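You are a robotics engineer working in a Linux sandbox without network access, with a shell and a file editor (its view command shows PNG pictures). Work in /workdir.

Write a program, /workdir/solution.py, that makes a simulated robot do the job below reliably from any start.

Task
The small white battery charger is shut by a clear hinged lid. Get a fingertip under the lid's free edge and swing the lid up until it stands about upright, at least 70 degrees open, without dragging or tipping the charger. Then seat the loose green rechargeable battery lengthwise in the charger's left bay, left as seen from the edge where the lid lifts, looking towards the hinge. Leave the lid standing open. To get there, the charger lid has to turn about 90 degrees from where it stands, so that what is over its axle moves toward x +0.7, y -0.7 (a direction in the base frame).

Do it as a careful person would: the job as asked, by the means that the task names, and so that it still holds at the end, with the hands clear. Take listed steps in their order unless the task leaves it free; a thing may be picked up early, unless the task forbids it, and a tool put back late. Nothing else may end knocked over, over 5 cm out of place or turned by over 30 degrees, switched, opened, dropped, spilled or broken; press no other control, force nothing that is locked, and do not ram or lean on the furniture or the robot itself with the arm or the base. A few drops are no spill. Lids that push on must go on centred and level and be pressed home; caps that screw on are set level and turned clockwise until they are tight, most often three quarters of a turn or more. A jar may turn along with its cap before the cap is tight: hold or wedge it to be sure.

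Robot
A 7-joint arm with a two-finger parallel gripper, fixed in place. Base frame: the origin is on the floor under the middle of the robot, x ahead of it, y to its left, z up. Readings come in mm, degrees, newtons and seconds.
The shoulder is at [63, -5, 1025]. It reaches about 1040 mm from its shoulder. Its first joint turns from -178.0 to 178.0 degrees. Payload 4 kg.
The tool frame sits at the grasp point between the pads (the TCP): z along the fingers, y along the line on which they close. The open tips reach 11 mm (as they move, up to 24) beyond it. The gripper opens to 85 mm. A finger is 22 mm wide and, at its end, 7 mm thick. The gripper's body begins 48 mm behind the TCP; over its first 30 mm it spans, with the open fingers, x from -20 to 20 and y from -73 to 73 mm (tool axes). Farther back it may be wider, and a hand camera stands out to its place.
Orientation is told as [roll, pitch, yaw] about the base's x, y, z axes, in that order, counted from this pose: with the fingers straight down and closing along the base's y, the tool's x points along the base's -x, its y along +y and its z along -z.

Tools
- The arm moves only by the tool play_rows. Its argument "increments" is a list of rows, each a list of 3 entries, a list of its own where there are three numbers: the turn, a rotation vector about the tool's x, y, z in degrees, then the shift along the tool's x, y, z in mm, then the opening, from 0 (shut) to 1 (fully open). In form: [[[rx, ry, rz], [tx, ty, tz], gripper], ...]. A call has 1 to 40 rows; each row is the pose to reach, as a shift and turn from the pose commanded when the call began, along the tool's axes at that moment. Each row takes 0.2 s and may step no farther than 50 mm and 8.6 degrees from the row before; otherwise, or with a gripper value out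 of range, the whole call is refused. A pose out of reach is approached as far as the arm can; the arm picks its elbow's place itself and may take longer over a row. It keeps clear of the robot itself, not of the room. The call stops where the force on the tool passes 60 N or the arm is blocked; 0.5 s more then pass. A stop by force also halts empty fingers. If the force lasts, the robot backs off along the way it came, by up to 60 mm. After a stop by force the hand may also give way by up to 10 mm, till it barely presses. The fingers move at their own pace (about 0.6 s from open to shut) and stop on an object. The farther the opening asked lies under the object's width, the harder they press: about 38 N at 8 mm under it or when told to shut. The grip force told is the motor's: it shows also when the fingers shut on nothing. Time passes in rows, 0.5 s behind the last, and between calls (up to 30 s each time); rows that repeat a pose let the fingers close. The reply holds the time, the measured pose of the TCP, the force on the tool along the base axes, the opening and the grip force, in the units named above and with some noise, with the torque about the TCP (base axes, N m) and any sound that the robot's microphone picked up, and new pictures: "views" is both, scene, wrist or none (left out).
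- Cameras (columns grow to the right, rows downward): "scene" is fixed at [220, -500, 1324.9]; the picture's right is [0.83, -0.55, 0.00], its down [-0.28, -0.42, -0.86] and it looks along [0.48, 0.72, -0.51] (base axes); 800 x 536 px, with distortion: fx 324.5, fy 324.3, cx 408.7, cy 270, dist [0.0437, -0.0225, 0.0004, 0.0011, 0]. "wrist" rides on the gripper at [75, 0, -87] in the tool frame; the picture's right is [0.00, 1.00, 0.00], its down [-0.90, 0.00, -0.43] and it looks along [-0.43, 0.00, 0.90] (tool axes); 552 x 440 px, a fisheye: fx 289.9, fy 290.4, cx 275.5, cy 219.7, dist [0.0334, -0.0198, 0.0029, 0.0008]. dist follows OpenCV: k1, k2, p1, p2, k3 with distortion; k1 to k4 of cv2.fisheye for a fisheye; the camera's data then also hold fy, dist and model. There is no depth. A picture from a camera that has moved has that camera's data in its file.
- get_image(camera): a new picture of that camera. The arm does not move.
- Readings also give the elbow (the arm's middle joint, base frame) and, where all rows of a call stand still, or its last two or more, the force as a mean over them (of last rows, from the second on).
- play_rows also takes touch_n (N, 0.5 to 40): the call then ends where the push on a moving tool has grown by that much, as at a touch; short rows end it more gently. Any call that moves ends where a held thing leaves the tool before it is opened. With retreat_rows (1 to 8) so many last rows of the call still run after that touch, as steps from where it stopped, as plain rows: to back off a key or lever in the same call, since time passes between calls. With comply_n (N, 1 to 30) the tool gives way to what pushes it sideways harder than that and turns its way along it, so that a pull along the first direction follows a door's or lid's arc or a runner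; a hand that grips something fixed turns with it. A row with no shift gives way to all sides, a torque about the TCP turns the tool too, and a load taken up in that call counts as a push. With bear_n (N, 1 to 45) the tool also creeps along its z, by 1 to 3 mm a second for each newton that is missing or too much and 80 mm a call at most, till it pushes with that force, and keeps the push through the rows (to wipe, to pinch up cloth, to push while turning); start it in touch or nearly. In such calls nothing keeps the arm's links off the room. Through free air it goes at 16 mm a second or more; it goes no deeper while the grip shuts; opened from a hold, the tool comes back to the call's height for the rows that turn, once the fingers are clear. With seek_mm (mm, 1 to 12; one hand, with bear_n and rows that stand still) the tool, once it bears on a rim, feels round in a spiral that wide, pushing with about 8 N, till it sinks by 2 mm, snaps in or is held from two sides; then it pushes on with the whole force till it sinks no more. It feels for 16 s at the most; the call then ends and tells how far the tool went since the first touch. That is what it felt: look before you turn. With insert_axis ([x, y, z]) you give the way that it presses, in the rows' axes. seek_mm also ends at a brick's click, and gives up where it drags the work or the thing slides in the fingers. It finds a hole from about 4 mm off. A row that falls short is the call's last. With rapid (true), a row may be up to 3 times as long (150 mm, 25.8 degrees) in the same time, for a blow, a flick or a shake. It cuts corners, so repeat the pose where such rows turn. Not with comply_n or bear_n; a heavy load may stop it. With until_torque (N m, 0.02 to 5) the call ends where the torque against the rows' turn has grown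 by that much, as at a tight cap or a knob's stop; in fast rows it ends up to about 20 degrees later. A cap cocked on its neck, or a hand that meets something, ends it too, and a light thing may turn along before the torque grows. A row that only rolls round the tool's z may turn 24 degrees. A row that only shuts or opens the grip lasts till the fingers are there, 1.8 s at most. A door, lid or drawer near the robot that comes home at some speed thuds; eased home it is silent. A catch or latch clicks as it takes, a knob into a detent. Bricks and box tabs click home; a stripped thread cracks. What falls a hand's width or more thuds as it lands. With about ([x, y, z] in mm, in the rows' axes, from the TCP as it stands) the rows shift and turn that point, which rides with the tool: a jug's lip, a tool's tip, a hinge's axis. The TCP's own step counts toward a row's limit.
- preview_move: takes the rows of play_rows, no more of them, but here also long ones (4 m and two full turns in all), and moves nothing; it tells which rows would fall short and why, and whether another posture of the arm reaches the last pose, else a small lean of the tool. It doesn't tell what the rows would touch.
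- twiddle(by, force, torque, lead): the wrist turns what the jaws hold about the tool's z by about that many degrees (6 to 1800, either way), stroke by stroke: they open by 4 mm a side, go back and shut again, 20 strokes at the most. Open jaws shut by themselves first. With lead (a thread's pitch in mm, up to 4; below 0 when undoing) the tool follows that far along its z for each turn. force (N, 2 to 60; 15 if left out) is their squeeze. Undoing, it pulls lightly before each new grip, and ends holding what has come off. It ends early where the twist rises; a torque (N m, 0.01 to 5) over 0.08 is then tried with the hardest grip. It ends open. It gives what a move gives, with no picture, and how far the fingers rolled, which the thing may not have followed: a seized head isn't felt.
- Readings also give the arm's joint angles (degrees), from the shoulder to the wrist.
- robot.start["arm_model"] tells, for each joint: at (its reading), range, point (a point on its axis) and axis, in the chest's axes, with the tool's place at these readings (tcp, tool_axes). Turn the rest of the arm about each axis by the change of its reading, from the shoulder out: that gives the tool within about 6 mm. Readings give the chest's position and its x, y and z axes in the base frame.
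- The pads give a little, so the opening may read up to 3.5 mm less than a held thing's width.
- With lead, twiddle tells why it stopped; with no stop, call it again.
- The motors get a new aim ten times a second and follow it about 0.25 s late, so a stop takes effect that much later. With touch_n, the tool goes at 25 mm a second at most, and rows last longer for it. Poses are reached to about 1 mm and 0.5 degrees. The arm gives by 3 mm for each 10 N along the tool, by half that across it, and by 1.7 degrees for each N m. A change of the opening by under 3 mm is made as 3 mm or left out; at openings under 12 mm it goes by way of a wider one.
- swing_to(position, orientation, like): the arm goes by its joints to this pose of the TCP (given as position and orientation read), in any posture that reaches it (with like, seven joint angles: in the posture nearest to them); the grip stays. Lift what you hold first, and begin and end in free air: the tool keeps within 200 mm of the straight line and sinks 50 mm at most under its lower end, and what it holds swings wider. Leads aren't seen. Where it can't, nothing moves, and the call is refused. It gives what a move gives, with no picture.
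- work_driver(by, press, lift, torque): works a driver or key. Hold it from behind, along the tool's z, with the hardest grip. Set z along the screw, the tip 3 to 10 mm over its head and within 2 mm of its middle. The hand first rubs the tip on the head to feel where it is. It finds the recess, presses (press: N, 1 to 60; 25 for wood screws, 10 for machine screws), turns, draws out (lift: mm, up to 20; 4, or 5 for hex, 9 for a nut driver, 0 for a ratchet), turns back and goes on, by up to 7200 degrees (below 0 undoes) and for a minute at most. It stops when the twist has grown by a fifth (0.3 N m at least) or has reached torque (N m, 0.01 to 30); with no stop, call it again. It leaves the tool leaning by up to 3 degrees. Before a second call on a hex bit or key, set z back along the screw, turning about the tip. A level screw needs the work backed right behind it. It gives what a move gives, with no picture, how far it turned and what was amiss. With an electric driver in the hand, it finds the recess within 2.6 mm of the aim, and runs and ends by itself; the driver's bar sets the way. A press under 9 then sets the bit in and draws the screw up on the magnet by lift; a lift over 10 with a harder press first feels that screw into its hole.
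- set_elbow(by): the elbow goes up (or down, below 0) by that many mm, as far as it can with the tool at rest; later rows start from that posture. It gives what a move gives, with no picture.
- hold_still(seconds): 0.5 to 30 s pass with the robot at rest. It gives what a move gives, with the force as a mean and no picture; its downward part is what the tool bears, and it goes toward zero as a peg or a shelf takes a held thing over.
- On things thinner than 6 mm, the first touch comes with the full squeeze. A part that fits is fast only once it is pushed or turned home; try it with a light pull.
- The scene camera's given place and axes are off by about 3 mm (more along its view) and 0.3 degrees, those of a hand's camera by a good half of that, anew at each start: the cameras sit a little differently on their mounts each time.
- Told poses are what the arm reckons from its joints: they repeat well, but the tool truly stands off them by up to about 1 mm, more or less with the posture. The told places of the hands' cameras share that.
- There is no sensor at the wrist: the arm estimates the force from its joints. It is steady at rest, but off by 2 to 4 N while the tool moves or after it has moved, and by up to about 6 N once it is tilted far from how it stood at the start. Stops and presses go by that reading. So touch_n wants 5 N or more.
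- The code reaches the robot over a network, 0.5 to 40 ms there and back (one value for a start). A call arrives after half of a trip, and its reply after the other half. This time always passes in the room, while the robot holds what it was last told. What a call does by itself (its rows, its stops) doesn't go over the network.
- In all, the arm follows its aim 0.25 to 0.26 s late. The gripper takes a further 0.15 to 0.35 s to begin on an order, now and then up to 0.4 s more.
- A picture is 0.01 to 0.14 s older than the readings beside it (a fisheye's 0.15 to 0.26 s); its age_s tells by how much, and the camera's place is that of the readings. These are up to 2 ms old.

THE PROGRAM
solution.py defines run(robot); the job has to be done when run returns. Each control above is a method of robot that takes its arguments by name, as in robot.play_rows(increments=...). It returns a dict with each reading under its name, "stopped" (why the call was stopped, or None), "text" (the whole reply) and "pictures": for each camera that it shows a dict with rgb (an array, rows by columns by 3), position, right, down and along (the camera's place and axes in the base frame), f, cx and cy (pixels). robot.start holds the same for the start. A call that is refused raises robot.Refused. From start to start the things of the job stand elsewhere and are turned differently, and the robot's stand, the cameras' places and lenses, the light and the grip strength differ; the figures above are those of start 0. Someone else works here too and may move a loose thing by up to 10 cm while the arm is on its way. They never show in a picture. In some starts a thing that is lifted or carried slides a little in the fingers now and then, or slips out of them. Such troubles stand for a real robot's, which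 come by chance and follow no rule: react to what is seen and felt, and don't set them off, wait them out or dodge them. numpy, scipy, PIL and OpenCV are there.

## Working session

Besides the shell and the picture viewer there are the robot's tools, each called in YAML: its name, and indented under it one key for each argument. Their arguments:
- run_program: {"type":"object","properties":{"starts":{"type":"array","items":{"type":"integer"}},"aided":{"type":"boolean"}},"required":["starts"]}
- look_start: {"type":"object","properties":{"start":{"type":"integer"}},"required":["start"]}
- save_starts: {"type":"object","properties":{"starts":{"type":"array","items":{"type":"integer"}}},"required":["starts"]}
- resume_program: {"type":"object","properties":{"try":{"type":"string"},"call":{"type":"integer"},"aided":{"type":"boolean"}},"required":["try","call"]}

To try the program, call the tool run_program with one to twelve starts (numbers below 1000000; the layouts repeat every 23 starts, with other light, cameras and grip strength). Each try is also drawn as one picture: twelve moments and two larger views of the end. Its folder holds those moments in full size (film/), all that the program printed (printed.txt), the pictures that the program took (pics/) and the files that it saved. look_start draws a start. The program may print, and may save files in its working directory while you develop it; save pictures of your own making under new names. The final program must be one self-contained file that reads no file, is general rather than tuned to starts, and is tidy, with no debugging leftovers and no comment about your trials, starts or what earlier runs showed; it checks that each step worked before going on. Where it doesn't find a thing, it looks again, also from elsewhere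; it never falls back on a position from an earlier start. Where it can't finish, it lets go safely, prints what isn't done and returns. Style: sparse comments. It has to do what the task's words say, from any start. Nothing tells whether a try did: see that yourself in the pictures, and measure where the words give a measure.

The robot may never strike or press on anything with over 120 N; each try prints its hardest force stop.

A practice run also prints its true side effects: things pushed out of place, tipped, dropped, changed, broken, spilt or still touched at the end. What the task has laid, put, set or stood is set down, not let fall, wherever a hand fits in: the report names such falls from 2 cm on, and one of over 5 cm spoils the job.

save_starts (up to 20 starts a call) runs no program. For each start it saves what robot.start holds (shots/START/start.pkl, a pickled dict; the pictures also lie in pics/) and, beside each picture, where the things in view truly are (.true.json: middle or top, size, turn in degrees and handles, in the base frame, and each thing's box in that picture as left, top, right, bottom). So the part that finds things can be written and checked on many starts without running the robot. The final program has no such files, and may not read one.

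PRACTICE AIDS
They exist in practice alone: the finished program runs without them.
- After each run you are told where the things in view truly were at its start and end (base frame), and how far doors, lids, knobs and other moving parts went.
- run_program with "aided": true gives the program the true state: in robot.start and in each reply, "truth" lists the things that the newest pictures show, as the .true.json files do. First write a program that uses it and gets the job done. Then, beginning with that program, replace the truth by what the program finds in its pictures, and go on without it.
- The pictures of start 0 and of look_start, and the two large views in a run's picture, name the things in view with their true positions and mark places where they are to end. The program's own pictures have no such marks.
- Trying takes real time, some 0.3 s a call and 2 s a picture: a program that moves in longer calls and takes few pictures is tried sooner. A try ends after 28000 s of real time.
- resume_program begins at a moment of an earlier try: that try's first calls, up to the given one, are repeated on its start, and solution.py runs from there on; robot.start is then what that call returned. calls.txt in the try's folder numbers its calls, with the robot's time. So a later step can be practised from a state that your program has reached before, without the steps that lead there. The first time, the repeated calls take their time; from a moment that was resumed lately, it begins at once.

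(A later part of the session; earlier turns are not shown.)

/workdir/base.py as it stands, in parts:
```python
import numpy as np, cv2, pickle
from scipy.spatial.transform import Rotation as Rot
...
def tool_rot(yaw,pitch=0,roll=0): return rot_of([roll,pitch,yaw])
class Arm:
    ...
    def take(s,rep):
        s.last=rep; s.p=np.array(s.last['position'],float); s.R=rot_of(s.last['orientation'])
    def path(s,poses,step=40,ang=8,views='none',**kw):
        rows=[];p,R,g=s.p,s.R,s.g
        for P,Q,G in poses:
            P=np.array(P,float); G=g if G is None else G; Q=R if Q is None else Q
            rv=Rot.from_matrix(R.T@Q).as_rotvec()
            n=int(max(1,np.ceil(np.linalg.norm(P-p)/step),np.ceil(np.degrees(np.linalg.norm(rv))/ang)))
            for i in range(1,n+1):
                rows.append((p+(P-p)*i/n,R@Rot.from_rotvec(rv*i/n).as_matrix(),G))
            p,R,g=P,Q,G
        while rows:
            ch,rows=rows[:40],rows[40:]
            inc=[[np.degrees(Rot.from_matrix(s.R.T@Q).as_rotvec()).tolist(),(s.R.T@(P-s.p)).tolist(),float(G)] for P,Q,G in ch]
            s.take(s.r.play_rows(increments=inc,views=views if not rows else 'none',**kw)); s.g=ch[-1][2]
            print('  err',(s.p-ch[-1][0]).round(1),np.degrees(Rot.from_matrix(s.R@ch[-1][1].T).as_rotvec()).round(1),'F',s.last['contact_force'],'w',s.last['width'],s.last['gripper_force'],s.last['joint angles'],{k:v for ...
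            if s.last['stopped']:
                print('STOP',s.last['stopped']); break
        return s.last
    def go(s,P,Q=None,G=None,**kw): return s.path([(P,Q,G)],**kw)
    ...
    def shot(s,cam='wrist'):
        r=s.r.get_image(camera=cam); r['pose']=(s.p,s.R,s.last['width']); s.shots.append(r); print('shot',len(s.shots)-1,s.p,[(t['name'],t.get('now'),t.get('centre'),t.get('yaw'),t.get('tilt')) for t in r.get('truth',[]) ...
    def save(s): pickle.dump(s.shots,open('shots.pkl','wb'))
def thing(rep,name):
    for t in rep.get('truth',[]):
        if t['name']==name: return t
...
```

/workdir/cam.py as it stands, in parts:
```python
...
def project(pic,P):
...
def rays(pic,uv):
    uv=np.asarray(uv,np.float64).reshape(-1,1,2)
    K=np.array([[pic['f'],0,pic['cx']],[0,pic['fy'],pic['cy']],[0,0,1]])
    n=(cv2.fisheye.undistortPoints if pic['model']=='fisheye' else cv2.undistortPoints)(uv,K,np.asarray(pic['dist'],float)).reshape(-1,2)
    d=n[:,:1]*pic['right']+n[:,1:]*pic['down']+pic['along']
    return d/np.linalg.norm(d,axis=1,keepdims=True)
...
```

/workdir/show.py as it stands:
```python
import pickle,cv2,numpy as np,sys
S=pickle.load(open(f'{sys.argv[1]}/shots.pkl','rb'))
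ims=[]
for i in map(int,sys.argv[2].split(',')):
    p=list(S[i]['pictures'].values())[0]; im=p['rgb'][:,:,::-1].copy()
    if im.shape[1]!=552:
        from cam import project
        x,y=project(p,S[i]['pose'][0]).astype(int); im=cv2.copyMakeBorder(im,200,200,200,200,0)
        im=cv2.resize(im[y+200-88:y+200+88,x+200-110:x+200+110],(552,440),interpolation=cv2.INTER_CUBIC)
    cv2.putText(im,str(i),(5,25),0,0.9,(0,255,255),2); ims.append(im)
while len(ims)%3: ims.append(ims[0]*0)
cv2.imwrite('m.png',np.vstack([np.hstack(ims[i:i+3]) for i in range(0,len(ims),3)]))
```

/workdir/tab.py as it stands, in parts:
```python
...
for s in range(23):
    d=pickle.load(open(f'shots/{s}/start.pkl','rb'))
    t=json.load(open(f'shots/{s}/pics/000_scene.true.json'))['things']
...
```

```bash
cd /workdir; cut -c1-170 $(ls -d runs/*/ | tail -1)printed.txt
```

```text
  err [0.3 0.4 0.8] [ 0.2 -0.2  0. ] F [0.4, 1.2, 0.3] w 85.2 0.0 [45.9, 52.6, 55.5, 111.9, 32.8, 1.8, -3.5] {}
go t 7.3 tip [-7.009e+01  7.000e-01  8.308e+02] F [-0.6  1.1  0.3] [ 0.2 -0.2  0. ] None
  hold t 8.3 tip [-7.038e+01  6.000e-01  8.303e+02] F [-0.6  1.2  0.4] [ 0.1 -0.1  0.1] None
  hold t 9.4 tip [-7.038e+01  6.000e-01  8.304e+02] F [-0.6  1.1  0.1] [ 0.1 -0.1  0.1] None
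  hold t 10.4 tip [-7.038e+01  6.000e-01  8.303e+02] F [-0.6  1.1  0.4] [ 0.1 -0.1  0.1] None
  err [ 0.3 -0.8 -0.1] [ 0.1 -0.1 -0.1] F [0.6, 2.5, -0.5] w 85.2 0.0 [41.5, 60.3, 54.4, 108.9, 30.8, -3.1, -4.9] {}
go t 11.3 tip [-4.124e+01 -2.500e-01  7.849e+02] F [-1.3  2.2 -0.5] [ 0.1 -0.1 -0.1] None
  hold t 12.4 tip [-4.1660e+01 -3.2000e-01  7.8533e+02] F [-1.8  2.2 -0.1] [ 0.1 -0.  -0.1] None
  hold t 13.4 tip [-4.1590e+01 -3.9000e-01  7.8533e+02] F [-1.3  2.5 -0.2] [ 0.1 -0.  -0.1] None
  hold t 14.4 tip [-4.1590e+01 -3.9000e-01  7.8533e+02] F [-1.4  2.3 -0.3] [ 0.1 -0.  -0.1] None
[0, 0, -3]
rel t 15.4 tip [-4.167e+01 -1.100e-01  7.816e+02] F [-1.9  1.6  1.5] [ 0.1 -0.1 -0.1] None
  hold t 16.4 tip [-4.1740e+01 -1.1000e-01  7.8183e+02] F [-2.   1.6  1.7] [ 0.1 -0.  -0.1] None
  hold t 17.4 tip [-4.1740e+01 -1.1000e-01  7.8173e+02] F [-2.   1.7  1.6] [ 0.1 -0.  -0.1] None
[0, 0, -1]
rel t 18.4 tip [-4.160e+01 -3.200e-01  7.807e+02] F [-1.6  1.5  1.8] [ 0.1 -0.1 -0.1] None
  hold t 19.4 tip [-4.1660e+01 -3.2000e-01  7.8083e+02] F [-1.7  1.6  1.4] [ 0.1 -0.  -0.1] None
  hold t 20.4 tip [-4.1660e+01 -3.2000e-01  7.8083e+02] F [-1.6  1.6  1.8] [ 0.1 -0.  -0.1] None
[0, 0, 1]
rel t 21.3 tip [-4.1740e+01 -1.1000e-01  7.8173e+02] F [-1.8  1.3  1.4] [ 0.1 -0.  -0.1] None
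  hold t 22.4 tip [-4.1740e+01 -1.1000e-01  7.8163e+02] F [-1.8  1.4  1.5] [ 0.1 -0.  -0.1] None
  hold t 23.4 tip [-4.1740e+01 -1.1000e-01  7.8163e+02] F [-1.7  1.6  1.2] [ 0.1 -0.  -0.1] None
[0, 0, 1]
rel t 24.3 tip [-4.1660e+01 -1.8000e-01  7.8303e+02] F [-1.7  1.   0.9] [ 0.1 -0.  -0.1] None
  hold t 25.4 tip [-4.1740e+01 -2.5000e-01  7.8293e+02] F [-1.8  1.2  0.8] [ 0.1 -0.  -0.1] None
  hold t 26.4 tip [-4.1740e+01 -2.5000e-01  7.8293e+02] F [-1.8  1.   0.8] [ 0.1 -0.  -0.1] None
[2, 0, 0]
rel t 27.3 tip [-3.9120e+01 -6.0000e-01  7.8283e+02] F [-2.6  1.1  0.7] [ 0.1 -0.  -0.1] None
  hold t 28.4 tip [-3.9400e+01 -4.6000e-01  7.8283e+02] F [-2.6  0.9  1. ] [ 0.1 -0.  -0.1] None
  hold t 29.4 tip [-3.9400e+01 -4.6000e-01  7.8283e+02] F [-2.4  1.   0.9] [ 0.1 -0.  -0.1] None
[-2, 0, 0]
rel t 30.3 tip [-4.1950e+01 -4.0000e-02  7.8263e+02] F [-1.1  1.3  1.2] [ 0.1 -0.  -0.1] None
  hold t 31.3 tip [-4.1740e+01 -1.1000e-01  7.8263e+02] F [-1.1  0.8  1.1] [ 0.1 -0.  -0.1] None
  hold t 32.4 tip [-4.1740e+01 -1.1000e-01  7.8263e+02] F [-1.1  1.   1.1] [ 0.1 -0.  -0.1] None
[0, 0, -0.5]
rel t 33.3 tip [-4.1740e+01 -1.1000e-01  7.8263e+02] F [-1.1  0.9  1.1] [ 0.1 -0.  -0.1] None
  hold t 34.3 tip [-4.1740e+01 -1.1000e-01  7.8263e+02] F [-1.3  1.   0.9] [ 0.1 -0.  -0.1] None
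  hold t 35.4 tip [-4.1740e+01 -1.1000e-01  7.8263e+02] F [-0.9  1.2  1.1] [ 0.1 -0.  -0.1] None
[0, 0, -0.5]
rel t 36.3 tip [-4.181e+01  3.000e-02  7.817e+02] F [-1.6  1.   1.1] [ 0.1 -0.1 -0.1] None
  hold t 37.3 tip [-4.1880e+01 -1.1000e-01  7.8183e+02] F [-1.5  0.5  1. ] [ 0.1 -0.  -0.1] None
  hold t 38.4 tip [-4.1880e+01 -1.1000e-01  7.8183e+02] F [-1.4  0.8  1.2] [ 0.1 -0.  -0.1] None
[0, 0, 0]
rel t 39.3 tip [-4.1880e+01 -1.1000e-01  7.8183e+02] F [-1.5  0.6  1.3] [ 0.1 -0.  -0.1] None
  hold t 40.3 tip [-4.1880e+01 -1.1000e-01  7.8183e+02] F [-1.7  0.7  1.3] [ 0.1 -0.  -0.1] None
  hold t 41.3 tip [-4.1880e+01 -1.1000e-01  7.8183e+02] F [-1.5  1.1  1.3] [ 0.1 -0.  -0.1] None
  err [-0.6 -0.2  0.5] [ 0.1 -0.1 -0.1] F [-1.0, 1.6, 1.2] w 85.2 0.1 [41.4, 62.3, 54.6, 108.8, 29.9, -4.5, -5.4] {}
go t 42.1 tip [-4.032e+01 -4.600e-01  7.725e+02] F [-1.8  0.4  1.2] [ 0.1 -0.1 -0.1] None
  hold t 43.1 tip [-4.0460e+01 -3.9000e-01  7.7263e+02] F [-1.8  0.5  1.4] [ 0.1 -0.  -0.1] None
  hold t 44.1 tip [-4.0390e+01 -4.6000e-01  7.7253e+02] F [-1.9  0.5  1.4] [ 0.1 -0.  -0.1] None
  hold t 45.2 tip [-4.0390e+01 -4.6000e-01  7.7253e+02] F [-1.9  0.5  1.3] [ 0.1 -0.  -0.1] None
rel t 46.5 tip [-3.9830e+01  2.4000e-01  7.7143e+02] F [-1.6  1.   1.6] [ 0.1 -0.  -0.1] None
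shot 0 [ 667.4 -109.2  811.1] [('charger lid', -0.0, [685.0, -127.0, 772.0], None, None), ('rechargeable battery', None, [651.0, -18.0, 747.0], 156.0, 0), ('sprung charge
rel t 47.9 tip [-3.9830e+01  2.4000e-01  7.7153e+02] F [-1.5  0.9  1.4] [ 0.1 -0.  -0.1] None
rel t 49.2 tip [-3.9900e+01  1.7000e-01  7.7033e+02] F [-1.1  1.2  1.5] [ 0.1 -0.  -0.1] None
rel t 50.5 tip [-3.9970e+01  1.0000e-01  7.6933e+02] F [-1.8  1.3  1.5] [ 0.1 -0.  -0.1] None
shot 1 [ 667.2 -109.2  809. ] [('charger lid', -0.0, [685.0, -127.0, 772.0], None, None), ('rechargeable battery', None, [651.0, -18.0, 747.0], 156.0, 0), ('sprung charge
rel t 51.9 tip [-3.9970e+01 -4.0000e-02  7.6833e+02] F [-2.3  1.6  1.5] [ 0.1 -0.  -0.1] None
rel t 53.3 tip [-3.9970e+01 -4.0000e-02  7.6843e+02] F [-2.3  1.4  1.5] [ 0.1 -0.  -0.1] None
rel t 54.6 tip [-3.9830e+01  1.0000e-01  7.6753e+02] F [-2.5  1.5  1.3] [ 0.1 -0.  -0.1] None
shot 2 [ 667.3 -109.3  807.2] [('charger lid', -0.0, [685.0, -127.0, 772.0], None, None), ('rechargeable battery', None, [651.0, -18.0, 747.0], 156.0, 0), ('sprung charge
rel t 56.0 tip [-3.9050e+01 -3.9000e-01  7.6663e+02] F [-2.3  1.8  1.7] [ 0.1 -0.  -0.1] None
rel t 57.3 tip [-3.9050e+01 -3.9000e-01  7.6663e+02] F [-2.1  1.9  2. ] [ 0.1 -0.  -0.1] None
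rel t 58.6 tip [-3.9260e+01 -3.2000e-01  7.6583e+02] F [-2.1  1.8  2.8] [ 0.1 -0.  -0.1] None
shot 3 [ 667.4 -110.   805.5] [('charger lid', -0.0, [685.0, -127.0, 772.0], None, None), ('rechargeable battery', None, [651.0, -18.0, 747.0], 156.0, 0), ('sprung charge
rel t 60.0 tip [-3.9690e+01 -3.2000e-01  7.6523e+02] F [-2.1  1.8  2.7] [ 0.1 -0.  -0.1] None
rel t 61.4 tip [-3.9900e+01 -3.9000e-01  7.6483e+02] F [-2.1  2.2  2.7] [ 0.1 -0.  -0.1] None
rel t 62.7 tip [-3.9330e+01  1.0000e-01  7.6386e+02] F [-2.2  1.8  2.7] [ 0.2  0.1 -0.1] None
shot 4 [ 667.7 -109.7  803.5] [('charger lid', -0.0, [686.0, -127.0, 772.0], None, None), ('rechargeable battery', None, [651.0, -18.0, 747.0], 156.0, 0), ('sprung charge
rel t 64.1 tip [-3.9690e+01  1.0000e-01  7.6293e+02] F [-2.   1.8  3.1] [ 0.1 -0.  -0.1] None
time_s: 64.1
position: [667.4, -109.4, 802.6]
orientation: [49.9, 0.1, -135.1]
contact_force: [-0.1, 2.7, 3.1]
mean force: [-0.24, 2.62, 2.78]
ft_torque: [0.13, 0.07, 0.05]
width: 85.5
gripper_force: 0.1
joint angles: [41.2, 63.7, 54.4, 108.5, 29.3, -5.2, -5.8]
elbow: [351.0, 244.0, 1207.0]
joints allow a turn about the tool's z of: [290.0, -270.0]
chest position: [0.1, 0.1, 1024.8]
chest axes: [[1.0, 0.0, 0.0], [0.0, 1.0, 0.0], [0.0, 0.0, 1.0]]
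rel t 65.2 tip [-3.8770e+01  3.0000e-02  7.7033e+02] F [-1.6  0.8 -1.1] [ 0.1 -0.  -0.1] None
  hold t 66.2 tip [-3.8700e+01  1.0000e-01  7.7033e+02] F [-1.6  0.7 -0.8] [ 0.1 -0.  -0.1] None
  hold t 67.3 tip [-3.8700e+01  1.0000e-01  7.7033e+02] F [-1.3  0.8 -0.8] [ 0.1 -0.  -0.1] None
rel t 71.7 tip [-3.9120e+01 -5.3000e-01  7.6293e+02] F [-1.6  1.   2.5] [-0.2 -0.1 -0.1] stopped in row 20: the force on the tool changed by as much as was asked; the com
time_s: 71.7
position: [667.3, -110.0, 802.7]
orientation: [50.2, -0.1, -135.1]
contact_force: [-0.4, 1.8, 2.5]
ft_torque: [0.26, -0.29, -0.02]
width: 85.5
gripper_force: 0.1
joint angles: [41.6, 64.1, 54.9, 108.6, 28.9, -5.4, -5.8]
elbow: [349.8, 246.9, 1204.2]
joints allow a turn about the tool's z of: [290.0, -270.0]
chest position: [0.1, 0.1, 1024.8]
chest axes: [[1.0, 0.0, 0.0], [0.0, 1.0, 0.0], [0.0, 0.0, 1.0]]
stopped in row 20: the force on the tool changed by as much as was asked; the commanded pose now lies on the row's line, as far along as the tool got
  hold t 72.8 tip [-3.9340e+01 -6.0000e-01  7.6203e+02] F [-2.   1.3  2.6] [-0.2 -0.1 -0.1] None
  hold t 73.8 tip [-3.9340e+01 -6.0000e-01  7.6213e+02] F [-1.8  1.1  2.5] [-0.2 -0.1 -0.1] None
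rel t 74.5 tip [-3.9340e+01 -6.0000e-01  7.6213e+02] F [-2.1  1.3  2.6] [-0.2 -0.1 -0.1] None
  hold t 75.5 tip [-3.9340e+01 -6.0000e-01  7.6213e+02] F [-2.2  0.9  2.9] [-0.2 -0.1 -0.1] None
rel t 76.7 tip [-39.41  -0.88 769.53] F [-1.3  2.1 -0.2] [-0.3  0.  -0.1] None
  hold t 77.7 tip [-3.9270e+01 -6.7000e-01  7.6953e+02] F [-1.   2.   0.3] [-0.2 -0.1 -0.1] None
  hold t 78.7 tip [-3.9270e+01 -6.7000e-01  7.6953e+02] F [-1.3  1.9  0.3] [-0.2 -0.1 -0.1] None
```

```bash
cd /workdir; sed -i 's/^import numpy as np, cv2, pickle/import numpy as np, cv2, pickle\nnp.set_printoptions(suppress=True,linewidth=200)/' base.py; python3 - <<'E'
import pickle,numpy as np,cv2
from cam import *
S=pickle.load(open('runs/006_start21/shots.pkl','rb'))
def crop(i,x0,y0,w=150,h=200,k=3.5):
    p=S[i]['pictures']['wrist']; P,R,wd=S[i]['pose']
    im=p['rgb'][y0:y0+h,x0:x0+w,::-1]
    im=cv2.resize(im,None,fx=k,fy=k,interpolation=cv2.INTER_CUBIC)
    cv2.putText(im,f'{i} {x0},{y0}',(5,25),0,0.8,(0,255,255),2)
    return im
cv2.imwrite('m.png',np.hstack([crop(i,90,170) for i in (2,3,4)]))
# finger corner pixels over all starts
ims=[pickle.load(open(f'shots/{s}/start.pkl','rb'))['pictures']['wrist'] for s in range(23)]
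print(set((p['f'],p['fy'],p['cx'],p['cy'],tuple(p['dist'])) for p in ims))
for s in range(5): print([ (t['name'],t['centre'],t.get('tilt')) for t in S[s]['truth'] if 'charger' in t['name'] and 'centre' in t and 'cord' not in t['name'] and 'plug' not in t['name']])
E
```

```text
{(289.9, 290.4, 275.5, 219.7, (np.float64(0.0334), np.float64(-0.0198), np.float64(0.0029), np.float64(0.0008)))}
[('charger lid', [685.0, -127.0, 772.0], None), ('sprung charger contact', [655.0, -122.0, 760.0], None), ('sprung charger contact', [681.0, -96.0, 760.0], None), ('battery charger', [682.0, -124.0, 754.0], 0)]
[('charger lid', [685.0, -127.0, 772.0], None), ('sprung charger contact', [655.0, -122.0, 760.0], None), ('sprung charger contact', [681.0, -96.0, 760.0], None), ('battery charger', [682.0, -124.0, 754.0], 0)]
[('charger lid', [685.0, -127.0, 772.0], None), ('sprung charger contact', [655.0, -122.0, 760.0], None), ('sprung charger contact', [681.0, -96.0, 760.0], None), ('battery charger', [682.0, -124.0, 754.0], 0)]
[('charger lid', [685.0, -127.0, 772.0], None), ('sprung charger contact', [655.0, -122.0, 760.0], None), ('sprung charger contact', [681.0, -96.0, 760.0], None), ('battery charger', [682.0, -124.0, 754.0], 0)]
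[('charger lid', [686.0, -127.0, 772.0], None), ('sprung charger contact', [656.0, -122.0, 760.0], None), ('sprung charger contact', [681.0, -97.0, 760.0], None), ('battery charger', [683.0, -124.0, 754.0], 0)]
```

View /workdir/m.png

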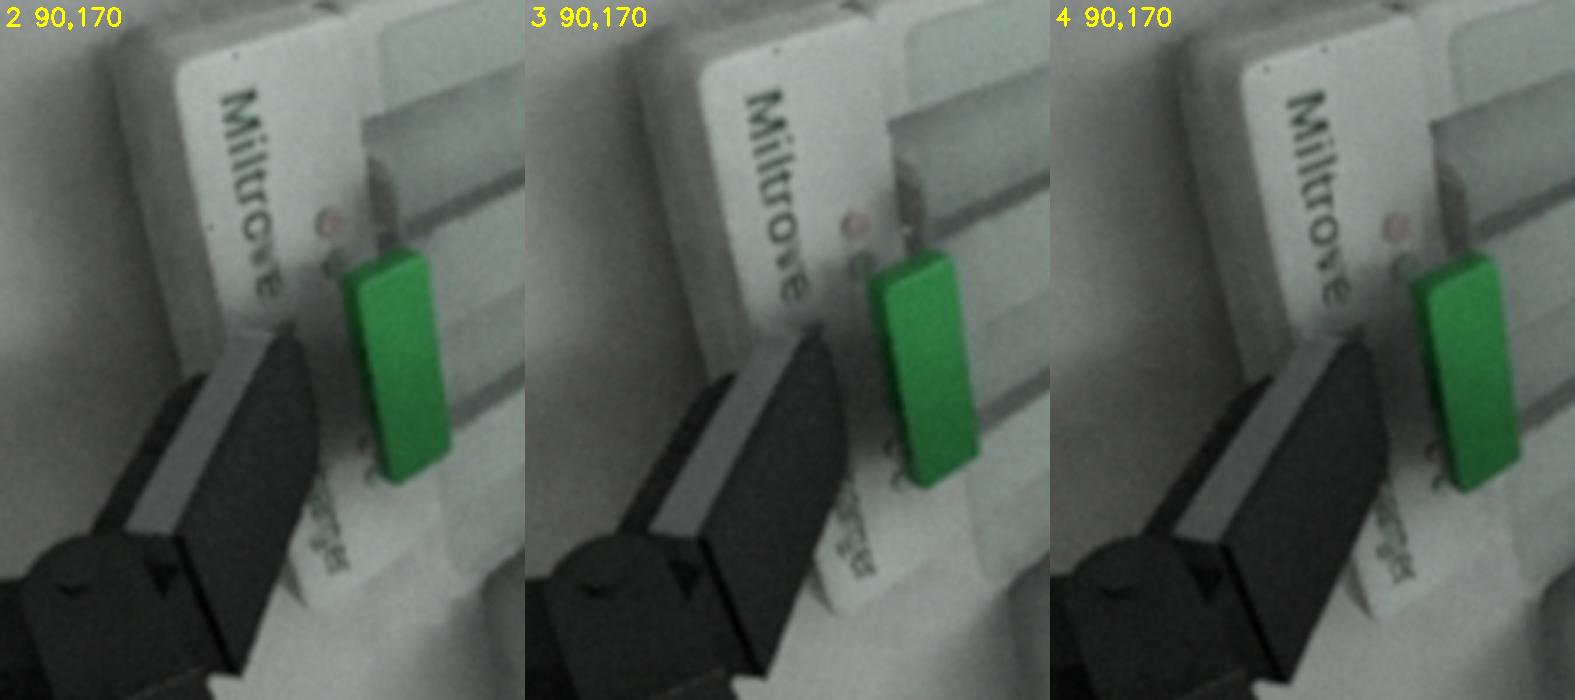

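```bash
cd /workdir; python3 - <<'E'
import re
s=open('base.py').read()
i=s.index("            print('  err'"); j=s.index("\n",i)
s=s[:i]+"            if s.last.get('heard'): print('HEARD',s.last['heard'])"+s[j:]
s=s.replace("[(t['name'],t.get('now'),t.get('centre'),t.get('yaw'),t.get('tilt')) for t in r.get('truth',[]) if t['name'] in('charger lid','battery charger','rechargeable battery','sprung charger contact')]","[(t['name'][-7:],t.get('now',t.get('yaw')),t.get('centre'),t.get('tilt')) for t in r.get('truth',[]) if t['name'] in('charger lid','battery charger','rechargeable battery')],'F',s.last['contact_force'],'w',s.last['width']")
s=s.replace("    def path(s,poses,step=40,ang=8,views='none',**kw):","    def path(s,poses,step=40,ang=8,views='none',hold=2,**kw):")
s=s.replace("        while rows:","        rows+=[rows[-1]]*hold\n        while rows:")
open('base.py','w').write(s)
E
cat base.py > solution.py; cat >> solution.py <<'E'
def run(robot):
    a=Arm(robot)
    lid=thing(robot.start,'charger lid'); bat=thing(robot.start,'rechargeable battery')
    piv=np.array(lid['pivot']); c=piv-41*u; c[2]=0
    W=lambda U,V,z: c+U*u+V*v+z*Z
    r=robot.swing_to(position=W(-80,0,980).tolist(),orientation=[0,0,-135],like=[-5,35,0,65,0,80,55]); a.take(r)
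    th=np.radians(52)
    zt=np.sin(th)*u-np.cos(th)*Z; yt=np.cos(th)*u+np.sin(th)*Z
    R=np.column_stack([np.cross(yt,zt),yt,zt]); L0=np.array([0,-42.6,11]); L=R@L0
    def tip(tag=''):
        q=a.p+a.R@L0-c; print(tag,'tip',np.round([q@u,q@v,q[2]],2),end=' '); a.shot()
    a.go(W(-70,0,830)-L,R,1)
    a.go(W(-42,0,780)-L,R,1); tip()
    a.go(W(-39,0,766.3)-L,R,1,step=4); tip()
    a.go(W(-32,0,766.3)-L,R,1,step=2); tip()
    def arc(al,r,h=-4.7): al=np.radians(al); return W(41-r*np.cos(al)+h*np.sin(al),0,771+r*np.sin(al)+h*np.cos(al))-L
    a.path([(arc(al,73),R,1) for al in np.arange(2,11,2)]); tip()
    a.path([(arc(al,np.interp(al,[10,35],[73,70])),R,1) for al in np.arange(15,41,5)]); tip()
    a.path([(arc(al,70),R,1) for al in np.arange(45,101,5)]); tip()
    a.shot('scene')
    a.go(arc(100,70)-60*u,R); tip()
    a.go(W(-60,0,920),tool_rot(-135)); a.go(W(-30,0,860),tool_rot(-135)); a.shot()
    a.go(W(-30,0,860),tool_rot(-45)); a.shot()
    a.go(W(-40,18,815),tool_rot(-45),0); a.shot()
    a.go(W(4,18,797),tool_rot(-45),0.3); a.shot()
    a.go(W(-30,18,810),tool_rot(-45),1); a.shot()
    a.go(W(-20,18,800),tool_rot(-135),0.3); a.shot(); a.shot('scene')
    a.go(W(-20,18,900),tool_rot(-135),1);
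    a.save()
E
```

```text
(no output)
```

run_program:
  starts: [21]
  aided: true

```text
start 21: the program ran to its end; ended at 38 s after 32 calls; force stops 0; side effects: none; picture: runs/007_start21/film.png
truly, at the start (base frame, mm): charger lid middle [685.0, -127.0, 772.0], turned to -0.0 degrees (shut 0.0, open 105.0); rechargeable battery middle [651.0, -18.0, 747.0], turned 156.0 degrees; first charger bay top [699.0, -114.0, 754.0], turned -135.0 degrees
truly, at the end (base frame, mm): charger lid middle [688.0, -129.0, 772.0], turned to -0.0 degrees (shut 0.0, open 105.0); rechargeable battery middle [651.0, -18.0, 747.0], turned 156.0 degrees; first charger bay top [701.0, -117.0, 754.0], turned -135.0 degrees; sprung charger contact middle [683.0, -98.0, 760.0], slid to -0.0 (shut 0.0, open 3.0); sprung charger contact middle [657.0, -124.0, 760.0], slid to -0.0 (shut 0.0, open 3.0); battery charger middle [685.0, -126.0, 754.0], turned -135.0 degrees; charger cord middle [695.0, -247.0, 793.0]; long socket rail switch middle [606.0, -238.0, 784.0], turned to 12.0 degrees (shut -12.0, open 12.0); soldering iron middle [841.0, -190.0, 776.0], turned -45.0 degrees; charger plug middle [659.0, -291.0, 791.0], turned -135.0 degrees; iron cord middle [854.0, -112.0, 748.0]; alkaline battery middle [814.0, 29.0, 751.0], turned -45.0 degrees; iron rest middle [843.0, -192.0, 761.0], turned -135.0 degrees; alkaline battery middle [837.0, 44.0, 751.0], turned -45.0 degrees; fan switch middle [798.0, -283.0, 755.0], turned to -12.0 degrees (shut -12.0, open 12.0); fan rotor middle [831.0, -310.0, 820.0], turned to -0.0 degrees (shut 0.0, open 360.0)
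truly, parts that move: charger lid turns from 0 (shut) to 105 (open) degrees: -0 at the start, -0 to -0 on the way, -0 at the end; sprung charger contact slides from 0 (shut) to 3 (open) mm: -0 at the start, -0 to -0 on the way, -0 at the end; long socket rail switch turns from -12 (shut) to 12 (open) degrees: 12 at the start, 12 to 12 on the way, 12 at the end; fan switch turns from -12 (shut) to 12 (open) degrees: -12 at the start, -12 to -12 on the way, -12 at the end; fan rotor turns from 0 (shut) to 360 (open) degrees: -0 at the start, -0 to -0 on the way, -0 at the end
 tip [-31.64   0.25 779.  ] shot 3 [ 672.3 -113.6  819.4] [('ger lid', -0.0, [688.0, -129.0, 772.0], None), ('battery', 156.0, [651.0, -18.0, 747.0], 0), ('charger', -135.0, [685.0, -126.0, 754.0], 0)] F [0.1, 1.9, 0.7] w 85.2
 tip [-15.31  -0.63 812.56] shot 4 [ 683.  -126.2  852.9] [('ger lid', -0.0, [688.0, -129.0, 772.0], None), ('battery', 156.0, [651.0, -18.0, 747.0], 0), ('charger', -135.0, [685.0, -126.0, 754.0], 0)] F [-0.6, 3.1, 0.6] w 85.2
 tip [ 48.33  -0.12 840.5 ] shot 5 [ 728.5 -170.5  880.9] [('ger lid', -0.0, [688.0, -129.0, 772.0], None), ('battery', 156.0, [651.0, -18.0, 747.0], 0), ('charger', -135.0, [685.0, -126.0, 754.0], 0)] F [0.0, 2.5, 0.5] w 85.2
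shot 6 [ 728.5 -170.5  880.9] [('ger lid', -0.0, [688.0, -129.0, 772.0], None), ('battery', 156.0, [651.0, -18.0, 747.0], 0), ('charger', -135.0, [685.0, -126.0, 754.0], 0)] F [0.0, 2.5, 0.5] w 85.2
 tip [-11.56  -0.56 840.72] shot 7 [ 686.1 -128.6  881. ] [('ger lid', -0.0, [688.0, -129.0, 772.0], None), ('battery', 156.0, [651.0, -18.0, 747.0], 0), ('charger', -135.0, [685.0, -126.0, 754.0], 0)] F [0.5, 1.8, 0.9] w 85.2
shot 8 [ 660.6 -103.1  859.6] [('ger lid', -0.0, [688.0, -129.0, 772.0], None), ('battery', 156.0, [651.0, -18.0, 747.0], 0), ('charger', -135.0, [685.0, -126.0, 754.0], 0)] F [0.3, 1.5, -0.5] w 85.2
shot 9 [ 661.4 -103.2  860.4] [('ger lid', -0.0, [688.0, -129.0, 772.0], None), ('battery', 156.0, [651.0, -18.0, 747.0], 0), ('charger', -135.0, [685.0, -126.0, 754.0], 0)] F [-1.0, 0.6, -0.6] w 85.2
shot 10 [665.9 -82.9 814.5] [('ger lid', -0.0, [688.0, -129.0, 772.0], None), ('battery', 156.0, [651.0, -18.0, 747.0], 0), ('charger', -135.0, [685.0, -126.0, 754.0], 0)] F [0.4, 0.6, 0.6] w 0.0
shot 11 [ 697.7 -113.6  797.2] [('ger lid', -0.0, [688.0, -129.0, 772.0], None), ('battery', 156.0, [651.0, -18.0, 747.0], 0), ('charger', -135.0, [685.0, -126.0, 754.0], 0)] F [-0.7, 1.3, 0.7] w 26.0
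shot 12 [673.8 -90.  810.1] [('ger lid', -0.0, [688.0, -129.0, 772.0], None), ('battery', 156.0, [651.0, -18.0, 747.0], 0), ('charger', -135.0, [685.0, -126.0, 754.0], 0)] F [-0.3, 0.4, 0.2] w 85.2
shot 13 [680.5 -97.1 799.8] [('ger lid', -0.0, [688.0, -129.0, 772.0], None), ('battery', 156.0, [651.0, -18.0, 747.0], 0), ('charger', -135.0, [685.0, -126.0, 754.0], 0)] F [0.3, 1.1, -0.3] w 25.5
shot 14 [680.5 -97.1 799.8] [('ger lid', -0.0, [688.0, -129.0, 772.0], None), ('battery', 156.0, [651.0, -18.0, 747.0], 0), ('charger', -135.0, [685.0, -126.0, 754.0], 0)] F [0.3, 1.1, -0.3] w 25.5
```

```bash
cd /workdir; D=$(ls -d runs/*/ | tail -1); head -7 $D/printed.txt | cut -c1-250; python3 show.py $D 2,5,6,8,9,10,11,12,13
```

```text
 tip [-42.11  -0.49 779.79] shot 0 [ 664.4 -107.   820.1] [('ger lid', -0.0, [685.0, -127.0, 772.0], None), ('battery', 156.0, [651.0, -18.0, 747.0], 0), ('charger', -135.0, [682.0, -124.0, 754.0], 0)] F [-0.9, 2.1, 1.5] w 85.2
 tip [-38.93   0.01 766.49] shot 1 [ 667.  -108.9  806.8] [('ger lid', -0.0, [685.0, -127.0, 772.0], None), ('battery', 156.0, [651.0, -18.0, 747.0], 0), ('charger', -135.0, [682.0, -124.0, 754.0], 0)] F [-0.3, 2.5, 0.6] w 85.2
 tip [-32.35   0.76 766.66] shot 2 [ 671.8 -113.3  807. ] [('ger lid', -0.0, [688.0, -129.0, 772.0], None), ('battery', 156.0, [651.0, -18.0, 747.0], 0), ('charger', -135.0, [685.0, -126.0, 754.0], 0)] F [-1.0, 4.1, 3.3] w 85.2
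 tip [-31.64   0.25 779.  ] shot 3 [ 672.3 -113.6  819.4] [('ger lid', -0.0, [688.0, -129.0, 772.0], None), ('battery', 156.0, [651.0, -18.0, 747.0], 0), ('charger', -135.0, [685.0, -126.0, 754.0], 0)] F [0.1, 1.9, 0.7] w 85.2
 tip [-15.31  -0.63 812.56] shot 4 [ 683.  -126.2  852.9] [('ger lid', -0.0, [688.0, -129.0, 772.0], None), ('battery', 156.0, [651.0, -18.0, 747.0], 0), ('charger', -135.0, [685.0, -126.0, 754.0], 0)] F [-0.6, 3.1, 0.6] w 85.2
 tip [ 48.33  -0.12 840.5 ] shot 5 [ 728.5 -170.5  880.9] [('ger lid', -0.0, [688.0, -129.0, 772.0], None), ('battery', 156.0, [651.0, -18.0, 747.0], 0), ('charger', -135.0, [685.0, -126.0, 754.0], 0)] F [0.0, 2.5, 0.5] w 85.2
shot 6 [ 728.5 -170.5  880.9] [('ger lid', -0.0, [688.0, -129.0, 772.0], None), ('battery', 156.0, [651.0, -18.0, 747.0], 0), ('charger', -135.0, [685.0, -126.0, 754.0], 0)] F [0.0, 2.5, 0.5] w 85.2
```

View /workdir/m.png

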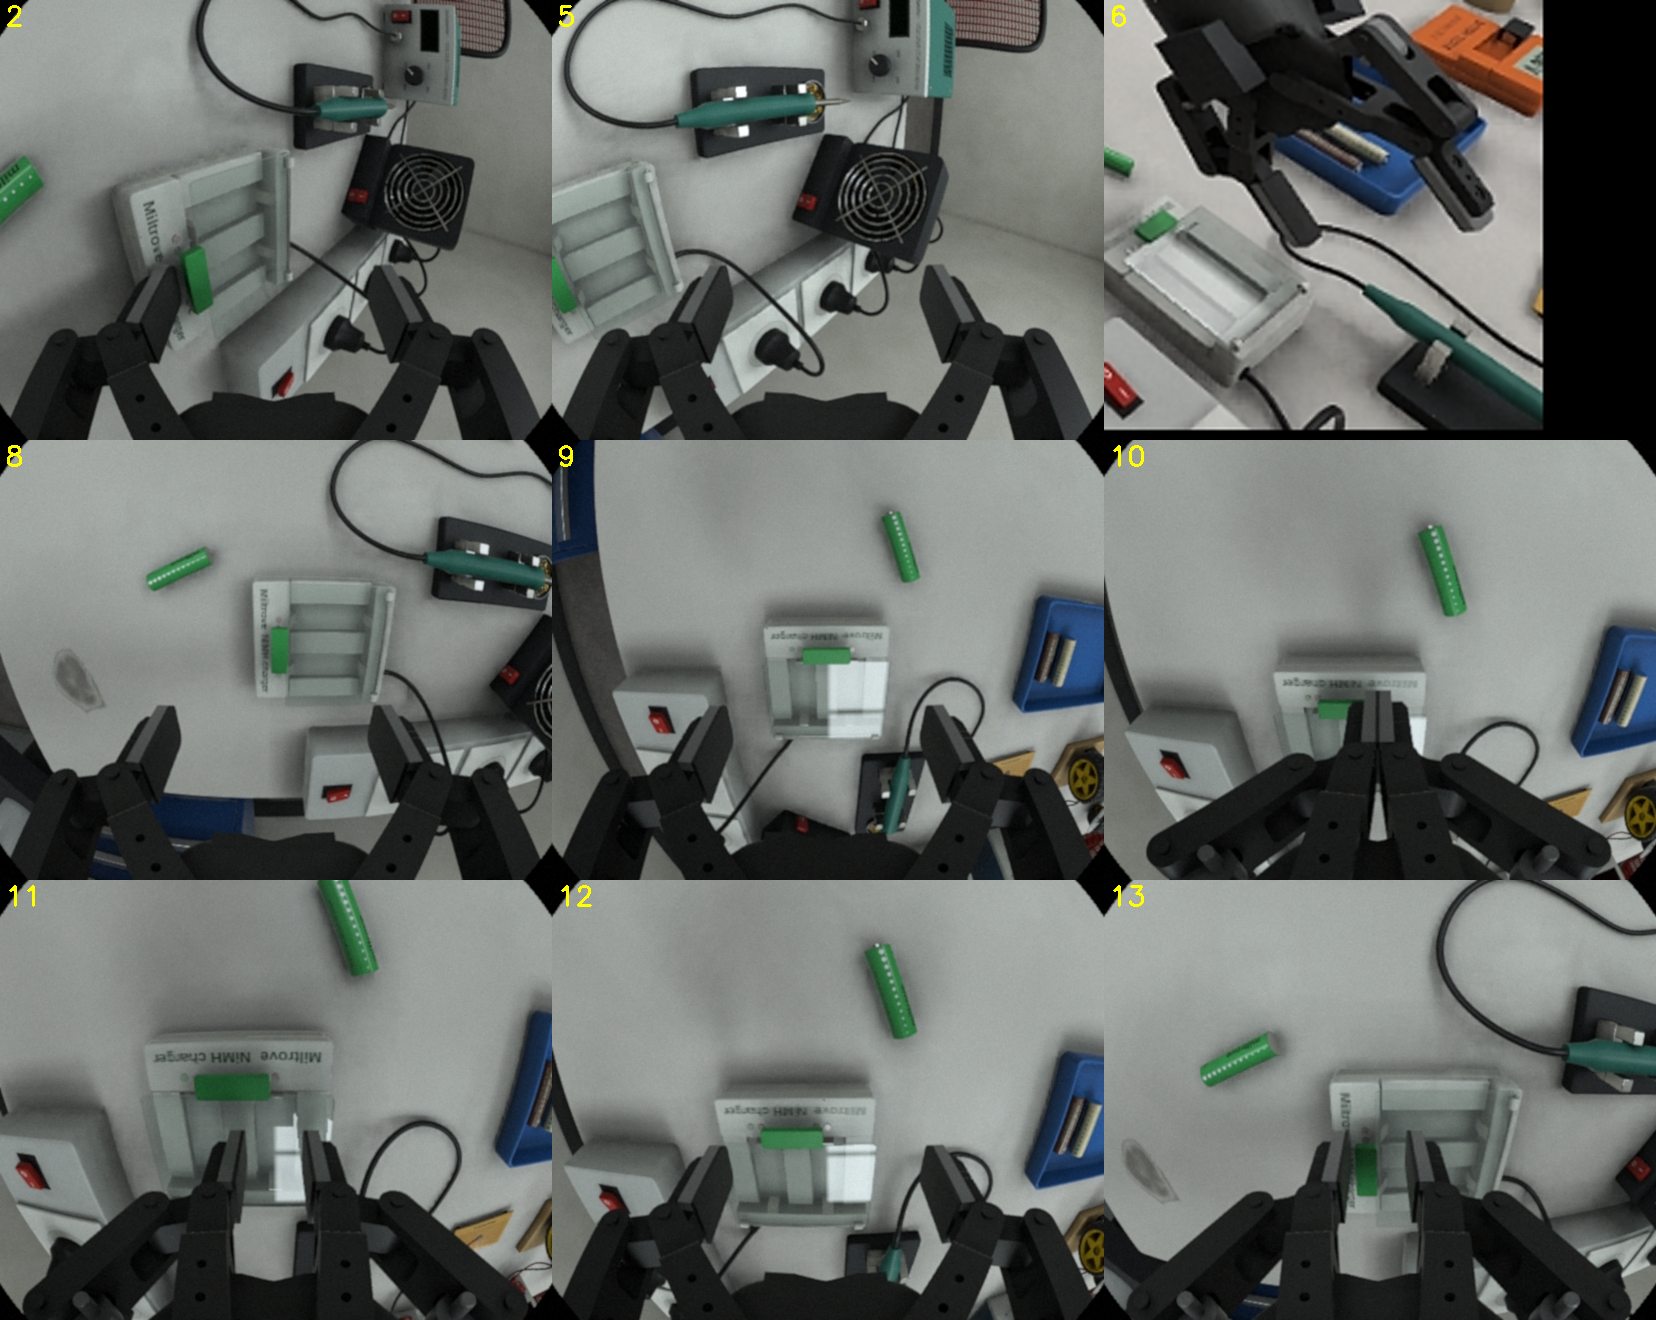

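```bash
cd /workdir; python3 - <<'E'
import pickle,numpy as np,cv2
from cam import *
np.set_printoptions(suppress=True,precision=1)
p=pickle.load(open('shots/0/start.pkl','rb'))['pictures']['wrist']
t=np.radians(25.47)
T=dict(p,position=np.array([75,0,-87.]),right=np.array([0,1,0.]),down=np.array([-np.cos(t),0,-np.sin(t)]),along=np.array([-np.sin(t),0,np.cos(t)]))
def pair(n,l,r,w=85.2):
    a,b=rays(T,[l,r]); 
    # equal x,z ; y differs by w
    sa=1/np.hypot(a[0],a[2]); sb=1/np.hypot(b[0],b[2]); k=w/(b[1]*sb-a[1]*sa)
    print(n,T['position']+a*sa*k,T['position']+b*sb*k)
pair('tip near',(173.8,265.8),(373.7,265.2))
pair('tip far',(181.1,303.3),(367.8,303.9))
pair('base near',(139.9,322.9),(407.1,323.1))
for l,r in (((157.3,265.4),(391,264.5)),((124.6,320.8),(423,320.3))):
    a,b=rays(T,[l,r]); print([T['position']+d*(11-75)/d[0] for d in (a,b)])
S=pickle.load(open('runs/007_start21/shots.pkl','rb'))
u=np.array([1,-1,0])/2**.5; v=np.array([1,1,0])/2**.5; c=np.array([711,-153,0])-41*u
def crop(i,x0,y0,w=100,h=130,k=6):
    p=S[i]['pictures']['wrist']; P,R,wd=S[i]['pose']
    im=p['rgb'][y0:y0+h,x0:x0+w,::-1]
    im=cv2.resize(im,None,fx=k,fy=k,interpolation=cv2.INTER_CUBIC)
    im=(255*(im/255.)**0.6).astype(np.uint8)
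    cv2.putText(im,f'{i} {x0},{y0}',(5,25),0,0.8,(0,255,255),2)
    return im
sc=S[6]['pictures']['scene']['rgb'][:,:,::-1]
x,y=project(S[6]['pictures']['scene'],S[6]['pose'][0]).astype(int)
sc=cv2.resize(sc[y-65:y+45,x-70:x+10],(567,780),interpolation=cv2.INTER_CUBIC); sc=(255*(sc/255.)**0.6).astype(np.uint8)
cv2.imwrite('m.png',np.hstack([crop(1,110,220),crop(2,110,220),sc]))
E
```

```text
tip near [  6.5 -43.4  11.2] [ 6.7 41.8 11.4]
tip far [-13.1 -43.1   9.2] [-13.2  42.1   9.1]
base near [  9.7 -43.3 -26.5] [  9.8  41.9 -26.5]
[array([ 11. , -47.7,   4.5]), array([11. , 46.8,  5.3])]
[array([ 11. , -48.2, -27.6]), array([ 11. ,  47.1, -27.2])]
```

View /workdir/m.png

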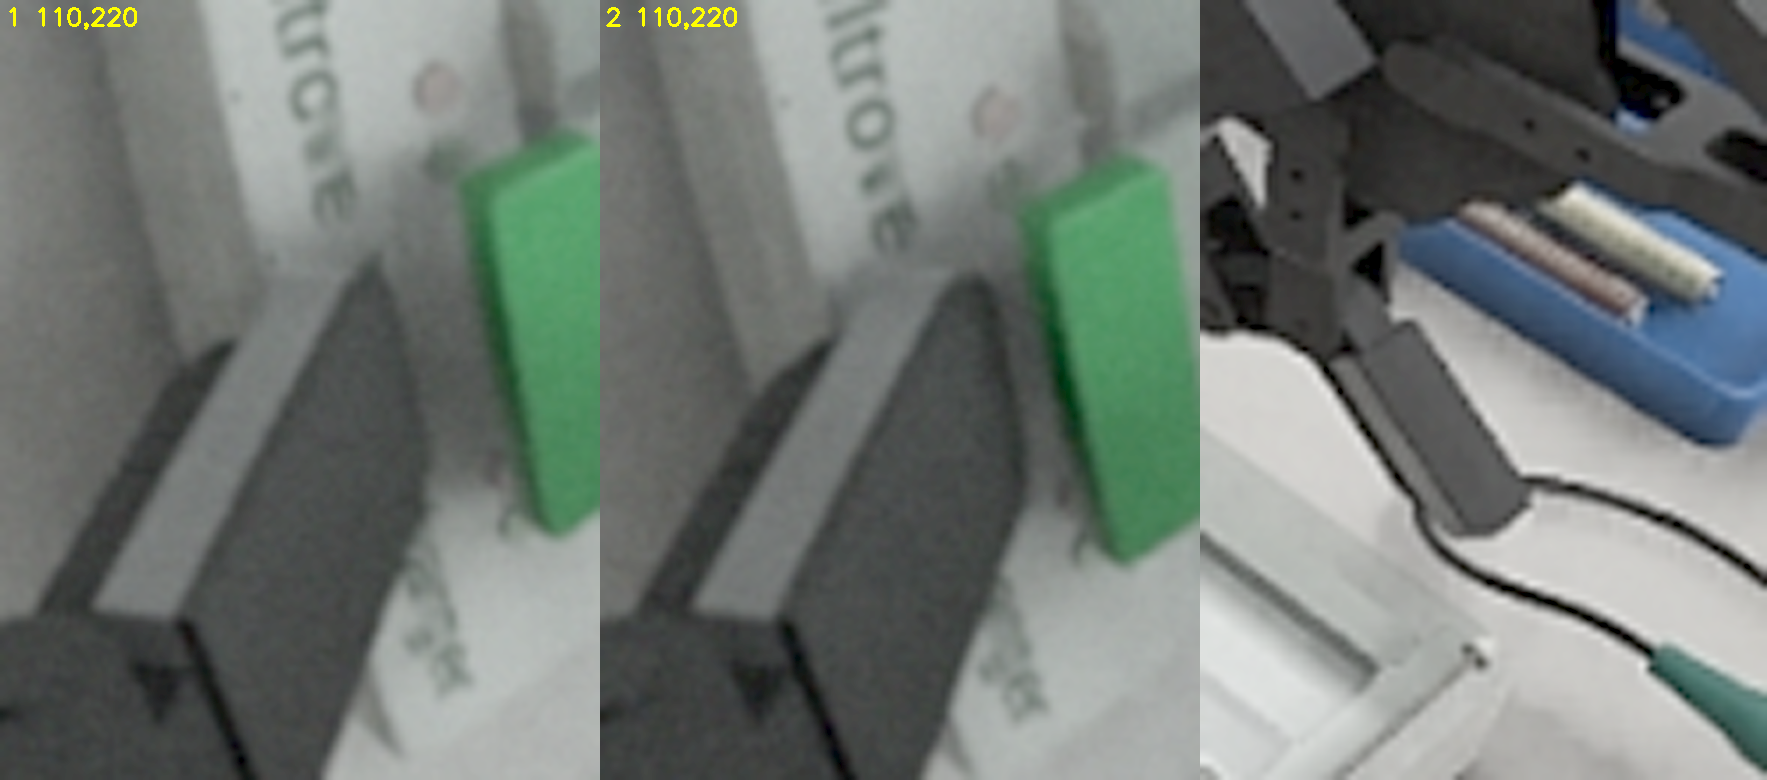

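```bash
cd /workdir; cat base.py > solution.py; cat >> solution.py <<'E'
def run(robot):
    a=Arm(robot)
    lid=thing(robot.start,'charger lid'); bat=thing(robot.start,'rechargeable battery')
    piv=np.array(lid['pivot']); c=piv-41*u; c[2]=0
    W=lambda U,V,z: c+U*u+V*v+z*Z
    r=robot.swing_to(position=W(-80,0,980).tolist(),orientation=[0,0,-135],like=[-5,35,0,65,0,80,55]); a.take(r)
    th=np.radians(40)
    zt=np.sin(th)*u-np.cos(th)*Z; yt=np.cos(th)*u+np.sin(th)*Z
    R=np.column_stack([np.cross(yt,zt),yt,zt]); L0=np.array([0,-42.6,11]); L=R@L0
    def tip(tag=''):
        q=a.p+a.R@L0-c; print(tag,'tip',np.round([q@u,q@v,q[2]],2),end=' '); a.shot()
    a.go(W(-70,0,830)-L,R,1)
    a.go(W(-42,0,780)-L,R,1)
    a.go(W(-38,0,766.4)-L,R,1,step=4); tip()
    a.go(W(-35,0,766.4)-L,R,1,step=2); tip()
    a.go(W(-32.5,0,766.4)-L,R,1,step=2); tip()
    def arc(al,r,h=-4.6): al=np.radians(al); return W(41-r*np.cos(al)+h*np.sin(al),0,771+r*np.sin(al)+h*np.cos(al))-L
    a.path([(arc(al,73.5),R,1) for al in np.arange(2,15,2)]); tip()
    a.path([(arc(9,73.5),R,1),(arc(9,68),R,1)],step=4); tip()
    a.path([(arc(al,68),R,1) for al in np.arange(15,101,5)]); tip()
    a.shot('scene')
    a.go(arc(100,70)-60*u,R); tip()
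    if thing(a.shots[-1],'charger lid')['now']>70:
        a.go(W(-60,0,920),tool_rot(-135)); a.go(W(-30,0,870),tool_rot(-135),0.3); a.shot()
        a.go(W(-30,0,870),tool_rot(-45)); a.shot()
        a.go(W(-40,18,815),tool_rot(-45),0); a.shot()
        a.go(W(4,18,797),tool_rot(-45),0.5); a.shot()
        a.go(W(-20,18,810),tool_rot(-45),1); a.shot()
        a.go(W(-50,18,810),tool_rot(-45),0.4)
        a.go(W(-50,18,800),tool_rot(-135),0.4); a.shot(); a.shot('scene')
        a.go(W(-50,18,900),tool_rot(-135));
    a.save()
    print('.\n'*1000)
E
```

```text
(no output)
```

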